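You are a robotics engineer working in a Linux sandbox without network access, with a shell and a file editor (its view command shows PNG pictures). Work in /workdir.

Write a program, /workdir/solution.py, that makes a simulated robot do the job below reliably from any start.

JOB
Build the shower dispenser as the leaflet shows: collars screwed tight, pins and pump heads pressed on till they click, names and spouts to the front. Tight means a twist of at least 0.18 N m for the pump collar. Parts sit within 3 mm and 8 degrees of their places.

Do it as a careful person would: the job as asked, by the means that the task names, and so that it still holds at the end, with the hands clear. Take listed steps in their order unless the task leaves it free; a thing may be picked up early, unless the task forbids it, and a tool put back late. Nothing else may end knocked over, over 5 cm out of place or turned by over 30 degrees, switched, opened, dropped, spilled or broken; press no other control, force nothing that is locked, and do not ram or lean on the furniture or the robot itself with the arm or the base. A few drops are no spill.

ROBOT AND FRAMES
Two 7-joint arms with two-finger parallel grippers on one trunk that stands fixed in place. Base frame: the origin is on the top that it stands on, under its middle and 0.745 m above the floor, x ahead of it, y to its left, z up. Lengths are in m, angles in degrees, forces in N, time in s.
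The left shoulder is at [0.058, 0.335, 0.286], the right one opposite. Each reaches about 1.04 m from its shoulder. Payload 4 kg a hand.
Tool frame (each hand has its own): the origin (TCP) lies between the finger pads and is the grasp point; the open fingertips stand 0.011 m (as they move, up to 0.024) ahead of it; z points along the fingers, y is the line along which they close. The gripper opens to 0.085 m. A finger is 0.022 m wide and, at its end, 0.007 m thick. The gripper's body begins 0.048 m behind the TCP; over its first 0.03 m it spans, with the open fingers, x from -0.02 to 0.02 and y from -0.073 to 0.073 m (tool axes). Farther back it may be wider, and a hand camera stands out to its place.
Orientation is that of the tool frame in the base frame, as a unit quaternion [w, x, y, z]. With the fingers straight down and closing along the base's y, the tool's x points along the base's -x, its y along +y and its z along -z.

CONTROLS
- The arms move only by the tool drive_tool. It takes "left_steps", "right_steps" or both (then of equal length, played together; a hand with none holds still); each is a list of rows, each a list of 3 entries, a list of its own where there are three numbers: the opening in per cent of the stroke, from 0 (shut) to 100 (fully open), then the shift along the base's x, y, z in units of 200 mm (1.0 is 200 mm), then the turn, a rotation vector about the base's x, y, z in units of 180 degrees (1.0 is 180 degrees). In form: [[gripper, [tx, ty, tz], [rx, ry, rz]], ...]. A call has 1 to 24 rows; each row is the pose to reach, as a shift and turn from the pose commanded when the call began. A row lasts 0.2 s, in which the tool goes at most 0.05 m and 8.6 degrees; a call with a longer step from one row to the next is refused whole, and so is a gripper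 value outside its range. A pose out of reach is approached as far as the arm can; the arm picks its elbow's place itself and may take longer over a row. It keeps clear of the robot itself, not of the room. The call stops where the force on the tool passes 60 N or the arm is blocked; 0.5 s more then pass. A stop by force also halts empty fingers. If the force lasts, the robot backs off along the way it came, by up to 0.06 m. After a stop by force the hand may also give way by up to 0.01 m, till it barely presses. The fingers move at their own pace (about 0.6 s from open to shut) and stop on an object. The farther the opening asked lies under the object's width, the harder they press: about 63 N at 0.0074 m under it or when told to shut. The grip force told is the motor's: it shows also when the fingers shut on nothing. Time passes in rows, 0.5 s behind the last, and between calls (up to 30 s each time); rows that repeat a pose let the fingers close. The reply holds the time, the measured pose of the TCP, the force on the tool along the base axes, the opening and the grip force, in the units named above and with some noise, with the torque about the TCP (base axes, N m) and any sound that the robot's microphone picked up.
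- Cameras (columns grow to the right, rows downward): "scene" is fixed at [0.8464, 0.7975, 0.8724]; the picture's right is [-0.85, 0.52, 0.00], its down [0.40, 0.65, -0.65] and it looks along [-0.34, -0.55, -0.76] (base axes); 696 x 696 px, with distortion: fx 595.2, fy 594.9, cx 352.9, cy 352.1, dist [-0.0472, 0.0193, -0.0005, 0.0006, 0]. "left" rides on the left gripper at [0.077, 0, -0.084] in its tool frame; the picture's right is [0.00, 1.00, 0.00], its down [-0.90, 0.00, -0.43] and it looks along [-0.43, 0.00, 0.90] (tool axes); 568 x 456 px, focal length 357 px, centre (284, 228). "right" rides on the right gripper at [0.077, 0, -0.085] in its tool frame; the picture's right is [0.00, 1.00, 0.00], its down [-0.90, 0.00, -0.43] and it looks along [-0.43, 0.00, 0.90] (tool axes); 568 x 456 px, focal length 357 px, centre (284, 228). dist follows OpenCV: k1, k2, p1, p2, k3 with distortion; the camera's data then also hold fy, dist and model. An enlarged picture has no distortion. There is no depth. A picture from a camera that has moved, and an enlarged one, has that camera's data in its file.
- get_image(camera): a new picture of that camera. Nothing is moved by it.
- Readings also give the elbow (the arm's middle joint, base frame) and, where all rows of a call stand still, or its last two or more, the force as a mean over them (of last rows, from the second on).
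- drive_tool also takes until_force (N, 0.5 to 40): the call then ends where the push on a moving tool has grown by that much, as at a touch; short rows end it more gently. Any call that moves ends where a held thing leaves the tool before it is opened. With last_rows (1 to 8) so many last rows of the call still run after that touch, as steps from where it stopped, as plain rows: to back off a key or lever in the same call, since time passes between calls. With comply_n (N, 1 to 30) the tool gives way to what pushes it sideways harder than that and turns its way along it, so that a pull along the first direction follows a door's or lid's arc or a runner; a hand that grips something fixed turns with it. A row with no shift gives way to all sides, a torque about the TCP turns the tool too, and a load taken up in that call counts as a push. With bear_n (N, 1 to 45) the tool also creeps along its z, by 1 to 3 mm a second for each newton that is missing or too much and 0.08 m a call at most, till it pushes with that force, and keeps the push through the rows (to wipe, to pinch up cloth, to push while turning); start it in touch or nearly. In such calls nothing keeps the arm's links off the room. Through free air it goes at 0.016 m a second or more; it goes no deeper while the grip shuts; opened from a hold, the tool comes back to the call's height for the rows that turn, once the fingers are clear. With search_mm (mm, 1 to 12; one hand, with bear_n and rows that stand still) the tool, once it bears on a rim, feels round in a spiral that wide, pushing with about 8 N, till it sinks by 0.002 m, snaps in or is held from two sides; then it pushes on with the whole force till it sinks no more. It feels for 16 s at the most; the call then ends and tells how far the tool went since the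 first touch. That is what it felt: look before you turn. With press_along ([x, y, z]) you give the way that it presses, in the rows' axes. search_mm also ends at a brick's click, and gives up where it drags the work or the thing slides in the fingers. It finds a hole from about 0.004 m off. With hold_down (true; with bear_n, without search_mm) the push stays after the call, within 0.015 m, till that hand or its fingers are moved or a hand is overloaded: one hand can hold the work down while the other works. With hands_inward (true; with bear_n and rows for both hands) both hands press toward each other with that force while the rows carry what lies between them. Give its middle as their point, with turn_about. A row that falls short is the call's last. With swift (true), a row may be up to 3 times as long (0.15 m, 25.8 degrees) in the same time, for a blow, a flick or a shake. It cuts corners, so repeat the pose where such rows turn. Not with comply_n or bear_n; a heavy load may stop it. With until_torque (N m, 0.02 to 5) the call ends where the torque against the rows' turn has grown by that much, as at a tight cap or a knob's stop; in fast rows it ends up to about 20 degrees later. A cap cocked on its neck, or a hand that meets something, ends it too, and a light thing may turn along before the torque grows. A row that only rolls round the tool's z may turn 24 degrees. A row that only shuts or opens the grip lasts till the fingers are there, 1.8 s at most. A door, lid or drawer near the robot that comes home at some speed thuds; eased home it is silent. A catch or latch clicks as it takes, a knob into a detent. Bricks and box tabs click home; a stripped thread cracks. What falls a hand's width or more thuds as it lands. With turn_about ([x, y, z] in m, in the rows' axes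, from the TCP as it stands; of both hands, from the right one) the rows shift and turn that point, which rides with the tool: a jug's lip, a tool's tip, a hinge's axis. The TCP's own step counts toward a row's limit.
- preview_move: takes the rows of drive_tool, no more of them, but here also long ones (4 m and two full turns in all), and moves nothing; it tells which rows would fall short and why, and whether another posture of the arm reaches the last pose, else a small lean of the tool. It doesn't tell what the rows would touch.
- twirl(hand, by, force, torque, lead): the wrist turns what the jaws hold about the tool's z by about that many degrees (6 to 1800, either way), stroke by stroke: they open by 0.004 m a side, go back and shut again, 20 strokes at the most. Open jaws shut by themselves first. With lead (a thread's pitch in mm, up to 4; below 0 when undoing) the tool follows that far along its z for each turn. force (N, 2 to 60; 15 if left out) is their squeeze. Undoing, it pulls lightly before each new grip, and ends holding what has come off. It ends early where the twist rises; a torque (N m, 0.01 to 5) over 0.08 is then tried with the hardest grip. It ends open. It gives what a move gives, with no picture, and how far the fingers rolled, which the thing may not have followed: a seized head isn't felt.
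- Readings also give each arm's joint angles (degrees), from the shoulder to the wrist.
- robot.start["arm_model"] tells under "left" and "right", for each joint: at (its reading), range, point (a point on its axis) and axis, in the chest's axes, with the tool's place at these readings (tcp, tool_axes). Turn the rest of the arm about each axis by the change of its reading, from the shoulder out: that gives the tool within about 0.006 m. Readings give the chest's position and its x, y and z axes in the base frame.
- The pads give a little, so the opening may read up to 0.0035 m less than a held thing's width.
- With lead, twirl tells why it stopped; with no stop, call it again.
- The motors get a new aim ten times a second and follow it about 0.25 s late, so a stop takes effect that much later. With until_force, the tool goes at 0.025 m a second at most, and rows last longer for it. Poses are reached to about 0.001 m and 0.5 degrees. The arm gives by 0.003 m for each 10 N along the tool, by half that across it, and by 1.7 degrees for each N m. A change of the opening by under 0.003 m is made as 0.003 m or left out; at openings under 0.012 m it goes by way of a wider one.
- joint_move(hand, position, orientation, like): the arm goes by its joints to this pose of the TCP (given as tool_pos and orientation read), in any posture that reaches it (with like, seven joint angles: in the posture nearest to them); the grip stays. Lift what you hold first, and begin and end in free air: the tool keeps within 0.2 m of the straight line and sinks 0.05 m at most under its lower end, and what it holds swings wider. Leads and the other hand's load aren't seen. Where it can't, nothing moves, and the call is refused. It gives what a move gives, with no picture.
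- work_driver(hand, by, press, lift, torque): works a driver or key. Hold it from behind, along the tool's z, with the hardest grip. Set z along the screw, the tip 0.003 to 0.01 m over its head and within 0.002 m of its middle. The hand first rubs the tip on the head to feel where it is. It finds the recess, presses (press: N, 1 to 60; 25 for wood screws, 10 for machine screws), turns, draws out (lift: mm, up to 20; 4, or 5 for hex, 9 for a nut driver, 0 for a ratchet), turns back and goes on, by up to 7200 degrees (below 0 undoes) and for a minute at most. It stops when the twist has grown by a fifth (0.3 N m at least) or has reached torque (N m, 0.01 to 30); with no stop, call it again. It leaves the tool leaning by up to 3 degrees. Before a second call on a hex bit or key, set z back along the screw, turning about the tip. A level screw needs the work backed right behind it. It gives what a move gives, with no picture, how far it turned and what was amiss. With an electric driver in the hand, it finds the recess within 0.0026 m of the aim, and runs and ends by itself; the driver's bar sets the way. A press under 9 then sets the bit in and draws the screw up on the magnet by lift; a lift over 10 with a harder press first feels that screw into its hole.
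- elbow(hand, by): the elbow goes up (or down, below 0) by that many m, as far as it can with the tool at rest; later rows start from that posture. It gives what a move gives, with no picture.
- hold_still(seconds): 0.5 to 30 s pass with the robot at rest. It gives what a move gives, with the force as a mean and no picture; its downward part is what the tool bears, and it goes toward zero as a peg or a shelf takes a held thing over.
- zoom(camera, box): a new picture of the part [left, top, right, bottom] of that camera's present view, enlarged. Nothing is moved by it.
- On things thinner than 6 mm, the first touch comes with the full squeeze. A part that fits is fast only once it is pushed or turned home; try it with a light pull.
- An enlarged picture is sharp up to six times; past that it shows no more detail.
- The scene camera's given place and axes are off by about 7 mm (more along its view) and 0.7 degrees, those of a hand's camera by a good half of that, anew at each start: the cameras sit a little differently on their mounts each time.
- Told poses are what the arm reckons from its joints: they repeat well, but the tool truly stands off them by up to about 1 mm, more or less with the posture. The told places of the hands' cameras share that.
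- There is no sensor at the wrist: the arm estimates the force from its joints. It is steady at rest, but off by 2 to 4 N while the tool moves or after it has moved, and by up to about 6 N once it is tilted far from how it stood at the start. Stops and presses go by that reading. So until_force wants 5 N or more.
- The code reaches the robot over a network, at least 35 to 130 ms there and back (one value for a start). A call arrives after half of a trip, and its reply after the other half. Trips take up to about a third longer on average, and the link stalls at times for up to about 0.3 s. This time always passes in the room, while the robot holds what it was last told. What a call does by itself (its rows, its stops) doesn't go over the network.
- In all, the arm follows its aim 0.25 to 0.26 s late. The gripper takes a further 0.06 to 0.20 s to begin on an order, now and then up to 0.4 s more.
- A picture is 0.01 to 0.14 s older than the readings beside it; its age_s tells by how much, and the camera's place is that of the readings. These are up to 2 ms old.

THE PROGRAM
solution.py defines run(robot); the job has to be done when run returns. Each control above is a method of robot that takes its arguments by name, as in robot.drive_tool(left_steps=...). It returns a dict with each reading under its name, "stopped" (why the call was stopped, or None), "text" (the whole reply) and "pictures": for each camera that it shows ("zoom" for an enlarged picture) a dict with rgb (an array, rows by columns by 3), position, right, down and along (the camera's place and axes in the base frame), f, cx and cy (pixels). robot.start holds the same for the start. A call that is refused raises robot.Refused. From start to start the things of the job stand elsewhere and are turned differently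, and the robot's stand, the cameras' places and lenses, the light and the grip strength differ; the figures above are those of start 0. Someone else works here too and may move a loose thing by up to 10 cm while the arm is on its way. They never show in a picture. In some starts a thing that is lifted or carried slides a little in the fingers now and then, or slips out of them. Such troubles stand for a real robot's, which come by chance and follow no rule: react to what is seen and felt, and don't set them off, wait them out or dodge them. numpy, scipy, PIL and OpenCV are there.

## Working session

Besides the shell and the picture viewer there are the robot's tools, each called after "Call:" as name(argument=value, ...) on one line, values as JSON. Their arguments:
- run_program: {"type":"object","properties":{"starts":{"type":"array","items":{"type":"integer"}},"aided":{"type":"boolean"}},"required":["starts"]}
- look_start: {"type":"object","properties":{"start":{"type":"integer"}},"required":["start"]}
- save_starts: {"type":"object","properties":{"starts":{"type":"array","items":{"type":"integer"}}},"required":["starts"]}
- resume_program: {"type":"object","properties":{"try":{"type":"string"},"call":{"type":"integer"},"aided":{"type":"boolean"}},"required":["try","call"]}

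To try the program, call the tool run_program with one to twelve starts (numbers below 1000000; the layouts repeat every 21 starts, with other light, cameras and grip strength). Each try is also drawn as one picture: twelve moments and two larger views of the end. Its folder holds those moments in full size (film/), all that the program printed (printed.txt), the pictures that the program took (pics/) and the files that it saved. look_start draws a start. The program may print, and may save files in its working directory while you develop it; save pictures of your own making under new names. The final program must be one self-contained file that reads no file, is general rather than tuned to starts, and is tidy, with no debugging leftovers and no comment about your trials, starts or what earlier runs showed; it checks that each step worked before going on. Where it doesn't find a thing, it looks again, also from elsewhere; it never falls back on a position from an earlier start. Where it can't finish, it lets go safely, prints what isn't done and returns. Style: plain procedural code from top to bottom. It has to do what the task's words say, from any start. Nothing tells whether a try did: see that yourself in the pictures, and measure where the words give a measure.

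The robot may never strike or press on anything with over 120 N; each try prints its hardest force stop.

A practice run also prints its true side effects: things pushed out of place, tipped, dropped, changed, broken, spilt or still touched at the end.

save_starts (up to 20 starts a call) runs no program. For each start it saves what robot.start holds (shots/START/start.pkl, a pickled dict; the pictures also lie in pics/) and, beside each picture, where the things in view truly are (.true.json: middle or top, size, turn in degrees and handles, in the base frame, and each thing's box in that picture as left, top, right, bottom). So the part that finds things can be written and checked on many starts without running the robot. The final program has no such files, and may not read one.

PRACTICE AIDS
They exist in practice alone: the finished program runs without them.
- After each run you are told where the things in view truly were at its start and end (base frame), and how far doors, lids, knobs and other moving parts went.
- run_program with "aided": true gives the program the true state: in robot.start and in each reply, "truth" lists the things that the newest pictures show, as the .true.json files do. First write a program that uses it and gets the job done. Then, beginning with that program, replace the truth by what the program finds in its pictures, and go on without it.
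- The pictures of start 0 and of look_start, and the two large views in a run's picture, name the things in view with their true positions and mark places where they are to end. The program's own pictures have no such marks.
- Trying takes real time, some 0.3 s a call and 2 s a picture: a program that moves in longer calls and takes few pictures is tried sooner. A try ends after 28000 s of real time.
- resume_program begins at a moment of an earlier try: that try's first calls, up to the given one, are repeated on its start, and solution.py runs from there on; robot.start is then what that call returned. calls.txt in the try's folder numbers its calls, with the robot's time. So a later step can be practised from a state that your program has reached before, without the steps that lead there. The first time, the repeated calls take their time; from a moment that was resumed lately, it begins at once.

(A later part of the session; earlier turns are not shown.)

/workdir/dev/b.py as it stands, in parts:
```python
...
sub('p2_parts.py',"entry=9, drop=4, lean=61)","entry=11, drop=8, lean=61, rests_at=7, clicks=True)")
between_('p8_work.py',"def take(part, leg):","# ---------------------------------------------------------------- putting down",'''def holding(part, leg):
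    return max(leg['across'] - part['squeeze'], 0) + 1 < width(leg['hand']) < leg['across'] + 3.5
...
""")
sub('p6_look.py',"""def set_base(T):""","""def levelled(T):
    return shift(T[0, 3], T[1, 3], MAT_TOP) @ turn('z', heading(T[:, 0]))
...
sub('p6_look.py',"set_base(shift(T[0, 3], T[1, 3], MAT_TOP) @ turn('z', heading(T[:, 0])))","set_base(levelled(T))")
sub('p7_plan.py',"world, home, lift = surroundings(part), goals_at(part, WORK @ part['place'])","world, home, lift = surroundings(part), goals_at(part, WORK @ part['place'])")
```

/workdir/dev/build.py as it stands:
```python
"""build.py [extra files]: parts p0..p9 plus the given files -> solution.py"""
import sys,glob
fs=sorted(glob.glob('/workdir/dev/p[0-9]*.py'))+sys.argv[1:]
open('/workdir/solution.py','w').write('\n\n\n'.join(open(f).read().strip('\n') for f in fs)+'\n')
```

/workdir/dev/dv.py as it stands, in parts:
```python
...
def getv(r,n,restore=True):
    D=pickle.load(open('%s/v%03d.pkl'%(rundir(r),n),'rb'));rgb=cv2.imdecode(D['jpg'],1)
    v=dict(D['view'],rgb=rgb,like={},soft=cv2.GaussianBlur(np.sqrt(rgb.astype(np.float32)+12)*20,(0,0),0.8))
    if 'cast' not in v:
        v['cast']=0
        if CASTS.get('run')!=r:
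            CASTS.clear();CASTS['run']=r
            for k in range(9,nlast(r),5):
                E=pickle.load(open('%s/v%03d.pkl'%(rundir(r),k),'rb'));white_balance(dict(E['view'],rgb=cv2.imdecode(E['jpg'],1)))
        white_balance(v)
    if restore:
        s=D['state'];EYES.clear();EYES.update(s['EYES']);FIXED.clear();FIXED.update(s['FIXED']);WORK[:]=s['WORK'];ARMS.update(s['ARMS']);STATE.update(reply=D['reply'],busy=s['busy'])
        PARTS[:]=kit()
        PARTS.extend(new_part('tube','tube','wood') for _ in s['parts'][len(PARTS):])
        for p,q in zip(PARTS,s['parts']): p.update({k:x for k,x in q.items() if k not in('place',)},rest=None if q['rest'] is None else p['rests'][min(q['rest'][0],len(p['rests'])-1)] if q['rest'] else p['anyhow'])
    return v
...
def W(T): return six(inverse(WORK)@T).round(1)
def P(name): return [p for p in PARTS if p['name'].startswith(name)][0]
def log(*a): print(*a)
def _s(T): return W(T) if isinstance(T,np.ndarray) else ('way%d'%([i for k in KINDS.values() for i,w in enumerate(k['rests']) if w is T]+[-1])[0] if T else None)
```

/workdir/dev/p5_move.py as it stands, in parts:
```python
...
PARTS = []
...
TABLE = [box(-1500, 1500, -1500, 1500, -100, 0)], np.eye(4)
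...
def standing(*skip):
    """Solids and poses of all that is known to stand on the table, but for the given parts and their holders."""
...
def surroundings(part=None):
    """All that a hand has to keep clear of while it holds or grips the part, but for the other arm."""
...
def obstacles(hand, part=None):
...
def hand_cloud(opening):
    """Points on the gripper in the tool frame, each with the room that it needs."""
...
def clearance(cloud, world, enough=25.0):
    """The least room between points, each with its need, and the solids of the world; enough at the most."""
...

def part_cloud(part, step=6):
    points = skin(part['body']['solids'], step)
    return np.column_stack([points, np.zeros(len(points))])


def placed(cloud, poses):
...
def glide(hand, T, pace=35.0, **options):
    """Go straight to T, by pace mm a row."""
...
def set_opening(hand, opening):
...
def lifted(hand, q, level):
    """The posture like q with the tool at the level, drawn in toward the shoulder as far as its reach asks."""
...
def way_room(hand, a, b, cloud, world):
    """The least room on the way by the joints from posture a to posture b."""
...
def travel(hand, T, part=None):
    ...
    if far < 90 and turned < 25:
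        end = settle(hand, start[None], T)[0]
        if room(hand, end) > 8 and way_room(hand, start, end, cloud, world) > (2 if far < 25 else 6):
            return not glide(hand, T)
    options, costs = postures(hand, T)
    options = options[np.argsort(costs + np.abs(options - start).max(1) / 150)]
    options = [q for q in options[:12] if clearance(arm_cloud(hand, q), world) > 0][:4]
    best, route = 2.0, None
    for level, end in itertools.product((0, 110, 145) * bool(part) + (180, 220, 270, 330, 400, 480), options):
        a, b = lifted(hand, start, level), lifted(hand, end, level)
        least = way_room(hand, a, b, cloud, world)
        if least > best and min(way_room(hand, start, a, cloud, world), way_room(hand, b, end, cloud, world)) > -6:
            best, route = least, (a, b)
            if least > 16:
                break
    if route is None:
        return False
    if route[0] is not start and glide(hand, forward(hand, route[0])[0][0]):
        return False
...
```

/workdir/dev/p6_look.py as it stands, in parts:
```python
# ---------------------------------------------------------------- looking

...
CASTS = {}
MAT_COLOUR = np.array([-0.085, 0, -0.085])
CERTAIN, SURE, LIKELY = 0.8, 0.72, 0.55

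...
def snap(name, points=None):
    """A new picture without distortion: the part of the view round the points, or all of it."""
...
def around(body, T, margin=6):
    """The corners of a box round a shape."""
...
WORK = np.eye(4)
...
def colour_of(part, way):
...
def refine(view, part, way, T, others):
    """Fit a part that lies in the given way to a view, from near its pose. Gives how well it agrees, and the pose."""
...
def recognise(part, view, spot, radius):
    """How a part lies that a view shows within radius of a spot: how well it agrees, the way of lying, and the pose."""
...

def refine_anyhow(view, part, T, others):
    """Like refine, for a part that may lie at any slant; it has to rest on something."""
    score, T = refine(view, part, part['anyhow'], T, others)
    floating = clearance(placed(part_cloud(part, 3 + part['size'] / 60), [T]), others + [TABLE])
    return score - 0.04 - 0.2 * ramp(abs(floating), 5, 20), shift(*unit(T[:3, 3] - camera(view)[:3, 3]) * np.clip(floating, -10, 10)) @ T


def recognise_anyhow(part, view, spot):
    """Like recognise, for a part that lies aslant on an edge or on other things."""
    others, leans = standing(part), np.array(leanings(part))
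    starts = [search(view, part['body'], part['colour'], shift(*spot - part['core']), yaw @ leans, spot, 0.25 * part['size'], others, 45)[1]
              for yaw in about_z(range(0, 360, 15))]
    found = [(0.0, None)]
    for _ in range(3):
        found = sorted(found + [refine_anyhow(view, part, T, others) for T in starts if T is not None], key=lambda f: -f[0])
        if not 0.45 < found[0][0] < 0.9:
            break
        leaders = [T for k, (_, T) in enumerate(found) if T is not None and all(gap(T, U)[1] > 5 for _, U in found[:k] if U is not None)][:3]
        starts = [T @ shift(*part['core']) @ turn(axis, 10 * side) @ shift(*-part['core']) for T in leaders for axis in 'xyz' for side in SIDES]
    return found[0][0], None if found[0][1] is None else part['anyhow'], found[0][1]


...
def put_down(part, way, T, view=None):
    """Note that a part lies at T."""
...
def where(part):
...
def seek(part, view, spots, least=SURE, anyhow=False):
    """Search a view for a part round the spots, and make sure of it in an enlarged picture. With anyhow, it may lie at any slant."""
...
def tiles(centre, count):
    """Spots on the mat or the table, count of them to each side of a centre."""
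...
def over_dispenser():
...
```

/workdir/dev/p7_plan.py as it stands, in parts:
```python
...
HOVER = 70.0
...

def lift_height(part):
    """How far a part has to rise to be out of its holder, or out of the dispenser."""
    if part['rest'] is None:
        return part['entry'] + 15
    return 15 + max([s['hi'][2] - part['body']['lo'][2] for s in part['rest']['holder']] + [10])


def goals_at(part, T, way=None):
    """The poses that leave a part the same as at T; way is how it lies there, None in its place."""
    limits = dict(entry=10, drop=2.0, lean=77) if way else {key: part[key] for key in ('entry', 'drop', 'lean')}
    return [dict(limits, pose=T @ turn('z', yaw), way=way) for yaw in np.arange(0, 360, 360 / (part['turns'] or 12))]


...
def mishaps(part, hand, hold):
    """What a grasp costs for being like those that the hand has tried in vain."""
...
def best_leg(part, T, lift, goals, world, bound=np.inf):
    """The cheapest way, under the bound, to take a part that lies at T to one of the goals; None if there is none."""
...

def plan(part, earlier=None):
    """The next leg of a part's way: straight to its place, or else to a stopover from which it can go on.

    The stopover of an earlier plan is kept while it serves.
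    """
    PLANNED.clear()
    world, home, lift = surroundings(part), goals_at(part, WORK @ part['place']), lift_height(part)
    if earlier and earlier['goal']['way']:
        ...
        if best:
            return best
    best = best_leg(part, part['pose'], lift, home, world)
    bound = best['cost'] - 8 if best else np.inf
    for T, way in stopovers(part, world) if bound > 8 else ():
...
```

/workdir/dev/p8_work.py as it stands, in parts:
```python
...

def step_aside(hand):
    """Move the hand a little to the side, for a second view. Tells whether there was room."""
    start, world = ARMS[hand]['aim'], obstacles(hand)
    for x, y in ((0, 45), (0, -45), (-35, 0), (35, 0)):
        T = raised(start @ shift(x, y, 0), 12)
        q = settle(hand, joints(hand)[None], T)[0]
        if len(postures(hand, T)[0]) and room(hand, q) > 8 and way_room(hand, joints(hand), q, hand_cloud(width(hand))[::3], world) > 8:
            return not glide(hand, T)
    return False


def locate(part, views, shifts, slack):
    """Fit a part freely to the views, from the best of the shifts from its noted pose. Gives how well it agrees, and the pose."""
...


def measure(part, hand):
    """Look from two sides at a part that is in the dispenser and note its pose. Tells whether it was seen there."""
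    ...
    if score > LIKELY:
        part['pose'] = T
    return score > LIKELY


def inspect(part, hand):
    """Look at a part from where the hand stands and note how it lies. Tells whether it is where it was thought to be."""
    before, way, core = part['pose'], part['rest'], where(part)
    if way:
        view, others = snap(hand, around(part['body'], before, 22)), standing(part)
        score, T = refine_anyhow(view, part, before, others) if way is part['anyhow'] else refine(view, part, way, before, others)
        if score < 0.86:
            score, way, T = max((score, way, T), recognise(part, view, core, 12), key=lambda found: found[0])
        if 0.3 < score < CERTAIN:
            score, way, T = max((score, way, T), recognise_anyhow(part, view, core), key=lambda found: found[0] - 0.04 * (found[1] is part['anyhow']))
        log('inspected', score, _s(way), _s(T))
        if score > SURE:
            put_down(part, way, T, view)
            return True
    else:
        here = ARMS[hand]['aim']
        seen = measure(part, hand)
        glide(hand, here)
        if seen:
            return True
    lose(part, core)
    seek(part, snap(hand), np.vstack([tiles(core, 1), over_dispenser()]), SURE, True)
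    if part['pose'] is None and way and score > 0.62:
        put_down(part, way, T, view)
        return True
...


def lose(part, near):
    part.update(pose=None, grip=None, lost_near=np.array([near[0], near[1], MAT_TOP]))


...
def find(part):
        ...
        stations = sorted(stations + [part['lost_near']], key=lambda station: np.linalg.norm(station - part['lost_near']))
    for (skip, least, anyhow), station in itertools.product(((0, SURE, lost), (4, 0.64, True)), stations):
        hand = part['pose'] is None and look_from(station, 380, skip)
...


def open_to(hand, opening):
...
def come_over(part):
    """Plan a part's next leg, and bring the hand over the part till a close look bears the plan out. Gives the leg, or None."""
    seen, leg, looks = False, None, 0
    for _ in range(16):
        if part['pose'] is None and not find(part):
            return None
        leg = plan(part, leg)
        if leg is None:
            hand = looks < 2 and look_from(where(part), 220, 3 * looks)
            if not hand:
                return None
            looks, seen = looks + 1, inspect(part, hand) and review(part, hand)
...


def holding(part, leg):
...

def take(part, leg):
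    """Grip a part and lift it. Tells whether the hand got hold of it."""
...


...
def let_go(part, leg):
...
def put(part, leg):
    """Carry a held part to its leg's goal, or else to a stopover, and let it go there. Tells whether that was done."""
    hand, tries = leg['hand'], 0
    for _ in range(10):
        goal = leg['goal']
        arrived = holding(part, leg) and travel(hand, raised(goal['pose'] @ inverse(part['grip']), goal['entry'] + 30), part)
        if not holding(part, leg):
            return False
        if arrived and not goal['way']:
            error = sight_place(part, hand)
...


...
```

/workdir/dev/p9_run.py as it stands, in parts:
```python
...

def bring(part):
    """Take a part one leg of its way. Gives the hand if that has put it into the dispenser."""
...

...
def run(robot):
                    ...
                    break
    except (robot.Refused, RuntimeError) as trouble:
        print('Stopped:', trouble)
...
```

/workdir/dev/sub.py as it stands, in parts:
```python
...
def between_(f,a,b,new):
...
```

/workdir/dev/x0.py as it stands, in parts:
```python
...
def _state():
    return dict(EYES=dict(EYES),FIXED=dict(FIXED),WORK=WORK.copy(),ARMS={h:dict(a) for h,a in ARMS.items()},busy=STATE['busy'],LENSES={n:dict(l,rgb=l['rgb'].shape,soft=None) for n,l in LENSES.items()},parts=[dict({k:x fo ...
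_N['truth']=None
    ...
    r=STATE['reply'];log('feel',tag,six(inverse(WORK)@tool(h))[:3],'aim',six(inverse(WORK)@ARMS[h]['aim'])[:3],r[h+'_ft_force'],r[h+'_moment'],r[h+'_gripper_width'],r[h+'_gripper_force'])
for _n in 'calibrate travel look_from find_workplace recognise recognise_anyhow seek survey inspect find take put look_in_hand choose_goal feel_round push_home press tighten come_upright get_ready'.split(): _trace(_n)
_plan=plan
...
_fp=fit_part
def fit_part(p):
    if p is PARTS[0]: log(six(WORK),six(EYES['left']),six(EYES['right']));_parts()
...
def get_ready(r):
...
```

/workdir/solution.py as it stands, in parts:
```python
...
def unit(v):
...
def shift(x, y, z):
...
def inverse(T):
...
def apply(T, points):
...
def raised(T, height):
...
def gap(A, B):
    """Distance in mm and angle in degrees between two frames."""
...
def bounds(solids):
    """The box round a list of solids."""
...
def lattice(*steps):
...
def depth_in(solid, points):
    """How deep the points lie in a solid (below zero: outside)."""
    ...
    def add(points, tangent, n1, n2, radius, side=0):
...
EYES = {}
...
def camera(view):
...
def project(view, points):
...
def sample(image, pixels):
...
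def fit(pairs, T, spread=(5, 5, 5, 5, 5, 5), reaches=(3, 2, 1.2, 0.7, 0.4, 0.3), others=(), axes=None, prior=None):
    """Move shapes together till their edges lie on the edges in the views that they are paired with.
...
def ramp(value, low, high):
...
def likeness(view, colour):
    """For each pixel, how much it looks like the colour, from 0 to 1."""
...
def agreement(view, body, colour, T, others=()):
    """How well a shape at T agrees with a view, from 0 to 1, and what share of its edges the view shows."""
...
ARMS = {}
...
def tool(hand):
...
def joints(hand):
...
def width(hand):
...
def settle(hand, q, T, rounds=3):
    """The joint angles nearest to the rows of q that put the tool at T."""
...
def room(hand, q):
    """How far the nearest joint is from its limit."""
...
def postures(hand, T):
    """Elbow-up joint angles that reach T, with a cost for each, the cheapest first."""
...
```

```bash
cd /workdir; cat > /tmp/e1.py <<'E'
import sys;sys.path.insert(0,'dev');from sub import *
# travel: routes whose ends are not lifted
sub('p5_move.py',"""    for level, end in itertools.product((0, 110, 145) * bool(part) + (180, 220, 270, 330, 400, 480), options):
        a, b = lifted(hand, start, level), lifted(hand, end, level)
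""","""    levels = [(z, z) for z in (0, 110, 145) * bool(part) + (180, 220, 270, 330, 400, 480)] + [(220, 0), (0, 220), (400, 0), (0, 400)]
    for (first, last), end in itertools.product(levels, options):
        a, b = lifted(hand, start, first), lifted(hand, end, last)
""")
sub('p5_move.py',"""def part_cloud(part, step=6):""","""def distances(points, world):
    \"\"\"How far each point is from the nearest solid of the world, or 50 mm at the most.\"\"\"
    least = np.full(len(points), 50.0)
    for solids, T in world:
        local = apply(inverse(T), points)
        if depth_in(bounds(solids), local).max() > -50:
            least = np.min([least] + [-depth_in(s, local) for s in solids if not s['cut']], 0)
    return least


def part_cloud(part, step=6):""")
between_('p7_plan.py','def lift_height','def goals_at','''def lift_height(part):
    """How far a part has to rise to be clear of its holder, of the dispenser and of its neighbours."""
    cloud, world = part_cloud(part), surroundings(part)
    return next((up for up in range(25, 130, 10) if clearance(placed(cloud, [raised(part['pose'], up)]), world) > 8), 25)


''')
sub('p7_plan.py',"""    The stopover of an earlier plan is kept while it serves.
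""","""    A part whose turn has not come goes to a stopover. The stopover of an earlier plan is kept while it serves.
""")
sub('p7_plan.py',"    best = best_leg(part, part['pose'], lift, home, world)\n","    best = best_leg(part, part['pose'], lift, home, world) if due(part) else None\n")
sub('p7_plan.py',"def plan(part, earlier=None):",'''def due(part):
    """Whether a part is the next in the leaflet's order."""
    return part is next(p for p in PARTS if not p['done'])


def plan(part, earlier=None):''')
between_('p6_look.py','def refine_anyhow','def recognise_anyhow','''def refine_anyhow(view, part, T, others):
    """Like refine, for a part that may lie at any slant; it has to rest on something and not be about to topple."""
    score, T = refine(view, part, part['anyhow'], T, others)
    eye, world, cloud = camera(view)[:3, 3], others + [TABLE], part_cloud(part, 3 + part['size'] / 60)[:, :3]
    floating = distances(apply(T, cloud), world).min()
    T = shift(*unit(T[:3, 3] - eye) * np.clip(floating, -10, 10)) @ T
    points = apply(T, cloud)
    apart = distances(points, world)
    feet = points[apart < apart.min() + 4, :2] - apply(T, part['core'])[:2]
    overhang = -(feet @ unit(lattice(range(-2, 3), range(-2, 3))).T).max(0).min()
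    if part['colour'] == 'white':
        inner = apply(T, 0.7 * part['body']['P'][::5] + 0.3 * part['core'])
        score *= ramp(sample(likeness(view, 'white'), project(view, inner)).mean(), 0.2, 0.6)
    return score - 0.04 - 0.2 * ramp(abs(floating), 5, 20) - 0.2 * ramp(overhang, 3, 12), T


''')
between_('p8_work.py','def step_aside','def locate','''def step_aside(hand):
    """Move the hand a little to the side for a second view, to the dispenser's front if it can. Tells whether there was room."""
    start, world = ARMS[hand]['aim'], obstacles(hand)
    for x, y in ((60, 0), (40, 0), (-45, 0), (0, 45), (0, -45)):
        T = shift(*WORK[:3, :3] @ [x, y, 12]) @ start
        q = settle(hand, joints(hand)[None], T)[0]
        if len(postures(hand, T)[0]) and room(hand, q) > 8 and way_room(hand, joints(hand), q, hand_cloud(width(hand))[::3], world) > 8:
            return not glide(hand, T)
    return False


''')
sub('p8_work.py',"""        part['pose'] = T
    return score > LIKELY""","""        put_down(part, None, T, views[-1])
    return score > LIKELY""")
sub('p8_work.py',"""    seen, leg, looks = False, None, 0
""","""    seen, leg, way, looks = False, None, None, 0
""")
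sub('p8_work.py',"""        leg = plan(part, leg)
""","""        leg, way = plan(part, leg if way is part['rest'] else None), part['rest']
""")
between_('p8_work.py','def take(','# ------','''def still_there(part, hand):
    """Whether a last look from close by shows a part where it was noted."""
    way, others = part['rest'], standing(part)
    body, colour = (way['body'], colour_of(part, way)) if way else (part['body'], 'paper')
    view = snap(hand, around(part['body'], part['pose'], 15))
    T = fit([(view, body)], part['pose'], (1.5, 1.5, 1, 1, 1, 1.5), (1.5, 1, 0.7, 0.5), others)[0]
    score, shown = agreement(view, body, colour, T, others)
    log('last look', score, shown, gap(T, part['pose']))
    return score > 0.5 or shown < 0.15


def take(part, leg):
    """Grip a part and lift it. Tells whether the hand got hold of it."""
    hand, hold = leg['hand'], part['pose'] @ leg['G']
    open_to(hand, leg['opening'])
    if not glide(hand, hold @ shift(0, 0, -30), 20, until_force=10) and (mishaps(part, hand, hold) > 4 or still_there(part, hand)):
        glide(hand, hold, 4.5, until_force=7)
    missed = apply(inverse(hold), tool(hand)[:3, 3])
    if missed[2] > -1.5:
        set_opening(hand, leg['across'] - part['squeeze'])
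        if holding(part, leg):
            T, lift = ARMS[hand]['aim'], lift_height(part)
            part.update(grip=shift(-missed[0], 0, -missed[2]) @ inverse(leg['G']), pose=None)
            glide(hand, raised(T, 12), 6) or glide(hand, raised(T, lift), 25)
            return True
        set_opening(hand, leg['opening'])
    part['failed'].append((hand, hold))
    glide(hand, hold @ shift(0, 0, -HOVER), 15)
    return False


''')
between_('p9_run.py','def bring','def fit_part','''def bring(part, leg):
    """Take a part along a leg of its way. Tells whether that has put it into the dispenser."""
    if not take(part, leg):
        return False
    if put(part, leg):
        return not leg['goal']['way']
    hand = leg['hand']
    if holding(part, leg):
        glide(hand, raised(ARMS[hand]['aim'], 25 - tool(hand)[2, 3]), 4, until_force=6)
        let_go(part, leg)
    lose(part, tool(hand)[:3, 3])
    return False


def make_room(part):
    """Put aside the nearest loose part that hems a part in. Tells whether there was one that could be taken."""
    cloud = placed(part_cloud(part), [part['pose']])
    loose = [p for p in PARTS if p is not part and not p['done'] and p['pose'] is not None and not p['rest']['holder']]
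    for apart, other in sorted(((clearance(cloud, [(p['body']['solids'], p['pose'])], 70.0), p) for p in loose), key=lambda pair: pair[0]):
        leg = apart < 70 and come_over(other)
        if leg:
            bring(other, leg)
            return True
    return False


''')
sub('p9_run.py',"""    for _ in range(10):
        hand = bring(part)
        if not hand:
            continue
        seen = part['kind'] == 'collar' or measure(part, hand)
""","""    for _ in range(16):
        leg = come_over(part)
        if leg is None and (part['pose'] is None or not make_room(part)):
            return False
        if leg is None or not bring(part, leg):
            continue
        seen = part['kind'] == 'collar' or measure(part, leg['hand'])
""")
sub('p9_run.py',"except (robot.Refused, RuntimeError) as trouble","except robot.Refused as trouble")
sub('x0.py',"come_upright get_ready","come_upright make_room get_ready")
sub('x0.py',"return dict(EYES=dict(EYES),","return dict(CASTS={k:list(c) for k,c in CASTS.items()},EYES=dict(EYES),")
sub('x0.py',"    EYES.update(s['EYES']);","    CASTS.update(s.get('CASTS',{}));EYES.update(s['EYES']);")
E
python /tmp/e1.py
cat > dev/x3.py <<'E'
# dev only: injected drops
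import random as _rd
_DROP=dict(trough=.3,grid=.3,plate=.45,bottle=.4,bar=.4,pin=.5,pump=.45,collar=.45,head=.45)
_tried=set();_swing=swing
def swing(hand,q,halvings=2):
    p=next((p for p in PARTS if p['grip'] is not None),None)
    if p is not None and p['name'] not in _tried:
        _tried.add(p['name']);rd=_rd.Random(str(_N['seed'])+p['name'])
        if rd.random()<_DROP[p['kind']]:
            u=rd.uniform(-.1,.9);j=joints(hand)
            if u>.03: _swing(hand,j+u*(q-j))
            o=ARMS[hand]['opening'];log('INJECT',p['name'],'u%.2f'%u,_s(tool(hand)@p['grip']))
            set_opening(hand,width(hand)+3.5);set_opening(hand,o)
            return 'dropped'
    return _swing(hand,q,halvings)
def due(part): return part is _N.get('due')
def _run(robot):
    _N['seed']=round(robot.start['pictures']['scene']['f']*1000)+_SALT
    if not get_ready(robot): print('not ready');return
    for part in list(PARTS):
        _N['due']=part
        if not part['done'] and (part['onto'] is None or part['onto']['done']) and (part['kind']!='head' or P('collar'+part['name'][4:])['done']):
            try: part['done']=fit_part(part)
            except Exception: log(_tb.format_exc());print('CRASH',part['name']);break
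    print('Not done:',[p['name'] for p in PARTS if not p['done']])
_SALT=0
E
python dev/build.py dev/x0.py dev/x3.py; python - <<'E'
import ast,builtins
src=open('/workdir/solution.py').read();t=ast.parse(src)
defs={n.id for n in ast.walk(t) if isinstance(n,ast.Name) and isinstance(n.ctx,ast.Store)}|{n.name for n in ast.walk(t) if isinstance(n,ast.FunctionDef)}|{a.arg for n in ast.walk(t) if isinstance(n,ast.arguments) for a in n.args+[x for x in (n.vararg,n.kwarg) if x]}|{(a.asname or a.name) for n in ast.walk(t) if isinstance(n,(ast.Import,ast.ImportFrom)) for a in n.names}|set(dir(builtins))|{n.name for n in ast.walk(t) if isinstance(n,ast.ExceptHandler)}
print({n.id for n in ast.walk(t) if isinstance(n,ast.Name)}-defs)
E
cat > /tmp/t1.py <<'E'
exec(open('/workdir/dev/dv.py').read())
v=getv('019_start1',40)
for n in ('drip trough','green bottle'):
    p=P(n);t=time.time();l=plan(p);print(n,lift_height(p),l and (l['cost'],W(p['pose']@l['G']),W(l['goal']['pose'])),time.time()-t)
p['pose']=l['goal']['pose'];p=P('drip trough');l=plan(p);print(l and (l['cost'],W(p['pose']@l['G'])))
print([(p['kind'],lift_height(p)) for p in PARTS[:20]])
for r,n,nm in (('019_start6',116,'pump of the green'),('019_start9',174,'collar of the orange'),('019_start9',177,'collar of the orange'),('019_start9',179,'collar of the orange'),('019_start9',182,'collar of the orange'),('019_start1',35,'drip trough')):
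    v=getv(r,n);p=P(nm);a=recognise(p,v,where(p),12);t=time.time();b=recognise_anyhow(p,v,where(p));print(nm,a[0],_s(a[1]),_s(a[2]),'|',b[0],_s(b[2]),time.time()-t, 'as noted',refine(v,p,p['rest'],p['pose'],standing(p))[0],_s(p['rest']))
E
python /tmp/t1.py
```

```text
set()
drip trough 25 None 1.0553593635559082
green bottle 25 (np.float64(4.079356381593923), array([ -35.8, -257. ,   77.1, -180. ,   -0. , -179.5]), array([ -24.9, -337. ,   -0. ,    0. ,    0. ,    0. ])) 0.5034890174865723
(np.float64(4.310772840341797), array([   2.1, -222.7,   31.8,  179.9,    0. ,  -90.3]))
[('trough', 25), ('grid', 25), ('plate', 25), ('plate', 25), ('plate', 25), ('bottle', 25), ('bottle', 25), ('bottle', 25), ('bar', 25), ('pin', 35), ('pin', 25), ('pump', 105), ('pump', 105), ('pump', 105), ('collar', 25), ('collar', 25), ('collar', 25), ('head', 25), ('head', 25), ('head', 25)]
pump of the green 0.9761013984680176 way0 [-34.6 175.   98.6   0.    0.1  43.7] | 0.4220023804353682 [-36.1 175.   96.9  -2.7   3.8 -59.8] 1.5843889713287354 as noted 0.979482114315033 way0
collar of the orange 0.9028586854449266 way0 [ 11.9 160.5   0.5   0.1   0.1  44.1] | 0.9121697985772017 [ 11.3 160.4   1.    1.7   0.9  86.7] 1.5717167854309082 as noted 0.5998345314245295 way1
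collar of the orange 0.8198253823887934 way0 [   0.5 -217.8    0.7    0.1    0.1   46.6] | 0.8555447674589729 [   0.9 -218.7    1.2   -2.     3.    75.4] 3.3618085384368896 as noted 0.589725152501597 way1
collar of the orange 0.6833261290064505 way0 [   3.7 -217.2    0.8    0.1    0.1   46.9] | 0.6615713490926373 [   6.1 -216.1    1.6    1.     1.   -74.4] 2.9488797187805176 as noted 0.6880644209169519 way0
collar of the orange 0.44986126447857133 way2 [  23.1 -220.2   15.2  178.    88.6  -10. ] | 0.789301280618737 [  -4.3 -216.8    8.3    4.6   62.8    0.6] 2.9418461322784424 as noted 0.8194176231527035 way2
drip trough 0.6912341414811058 way2 [  26.2 -241.    22.     0.9   90.    -2.1] | 0.779300125182072 [  23.1 -223.4   19.1 -179.5    7.1   -0.5] 4.816443204879761 as noted 0.26838575146781923 way0
```

```bash
cd /workdir; cat > /tmp/e1.py <<'E'
import sys;sys.path.insert(0,'dev');from sub import *
between_('p8_work.py','def inspect','def lose','''def inspect(part, hand):
    """Look at a part from where the hand stands and note how it lies. Tells whether it is where it was thought to be."""
    way, core, score = part['rest'], where(part), 0.0
    if way:
        view, others = snap(hand, around(part['body'], part['pose'], 22)), standing(part)
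        score, T = refine_anyhow(view, part, part['pose'], others) if way is part['anyhow'] else refine(view, part, way, part['pose'], others)
        if score < 0.86:
            score, way, T = max((score, way, T), recognise(part, view, core, 12), key=lambda found: found[0])
        log('inspected', score, _s(way), _s(T))
    else:
        here = ARMS[hand]['aim']
        seen = measure(part, hand)
        glide(hand, here)
        if seen:
            return True
    if score < CERTAIN:
        lose(part, core)
        if seek(part, snap(hand), np.vstack([tiles(core, 1), over_dispenser()]), max(score + 0.05, SURE), True) or score < DOUBTFUL:
            return False
    put_down(part, way, T, view)
    return True


''')
sub('p6_look.py',"CERTAIN, SURE, LIKELY = 0.8, 0.72, 0.55","CERTAIN, SURE, DOUBTFUL, LIKELY = 0.8, 0.72, 0.62, 0.55")
sub('p8_work.py',"(4, 0.64, True)","(4, DOUBTFUL, True)")
sub('p6_look.py',"return score - 0.04 - 0.2 * ramp(abs(floating)","return score - 0.07 - 0.2 * ramp(abs(floating)")
sub('p6_look.py',"if not 0.45 < found[0][0] < 0.9:","if not 0.42 < found[0][0] < 0.87:")
E
python /tmp/e1.py; sed -n '/^def seek/,/^TILE/p' dev/p6_look.py | head -30; python dev/build.py dev/x0.py dev/x3.py
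```

```text
def seek(part, view, spots, least=SURE, anyhow=False):
    """Search a view for a part round the spots, and make sure of it in an enlarged picture. With anyhow, it may lie at any slant."""
    best, tried, hints = (least, None), [], []
    spots = spots[in_picture(view, project(view, spots), -view['f'] * 80 / camera(view)[2, 3])]
    for way in part['rests']:
        for score, T in candidates(part, way, view, spots) if best[0] < CERTAIN else ():
            core = apply(T, part['core'])
            hints += [(score, core)] * (not way['by_holder'])
            new = best[0] < CERTAIN and all(np.linalg.norm(core - c) > 0.2 * part['size'] for c in tried)
            if new and refine(view, part, way, T, standing(part))[0] > 0.4:
                tried.append(core)
                close = snap(view['name'], around(way['body'], T, 20))
                best = max(best, recognise(part, close, core, min(0.4 * part['size'], 30)) + (close,), key=lambda b: b[0])
    tried = []
    for _, core in sorted(hints, key=lambda hint: -hint[0]) if anyhow else ():
        core = landfall(part, view, core)
        if best[0] < CERTAIN and len(tried) < 3 and all(np.linalg.norm(core - c) > 0.25 * part['size'] for c in tried):
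            tried.append(core)
            close = snap(view['name'], core + (0.4 * part['size'] + 12) * lattice(SIDES, SIDES, SIDES))
            best = max(best, recognise_anyhow(part, close, core) + (close,), key=lambda b: b[0])
    if best[1] is not None:
        put_down(part, *best[1:])
    return best[1] is not None


TILE = 110.0
```

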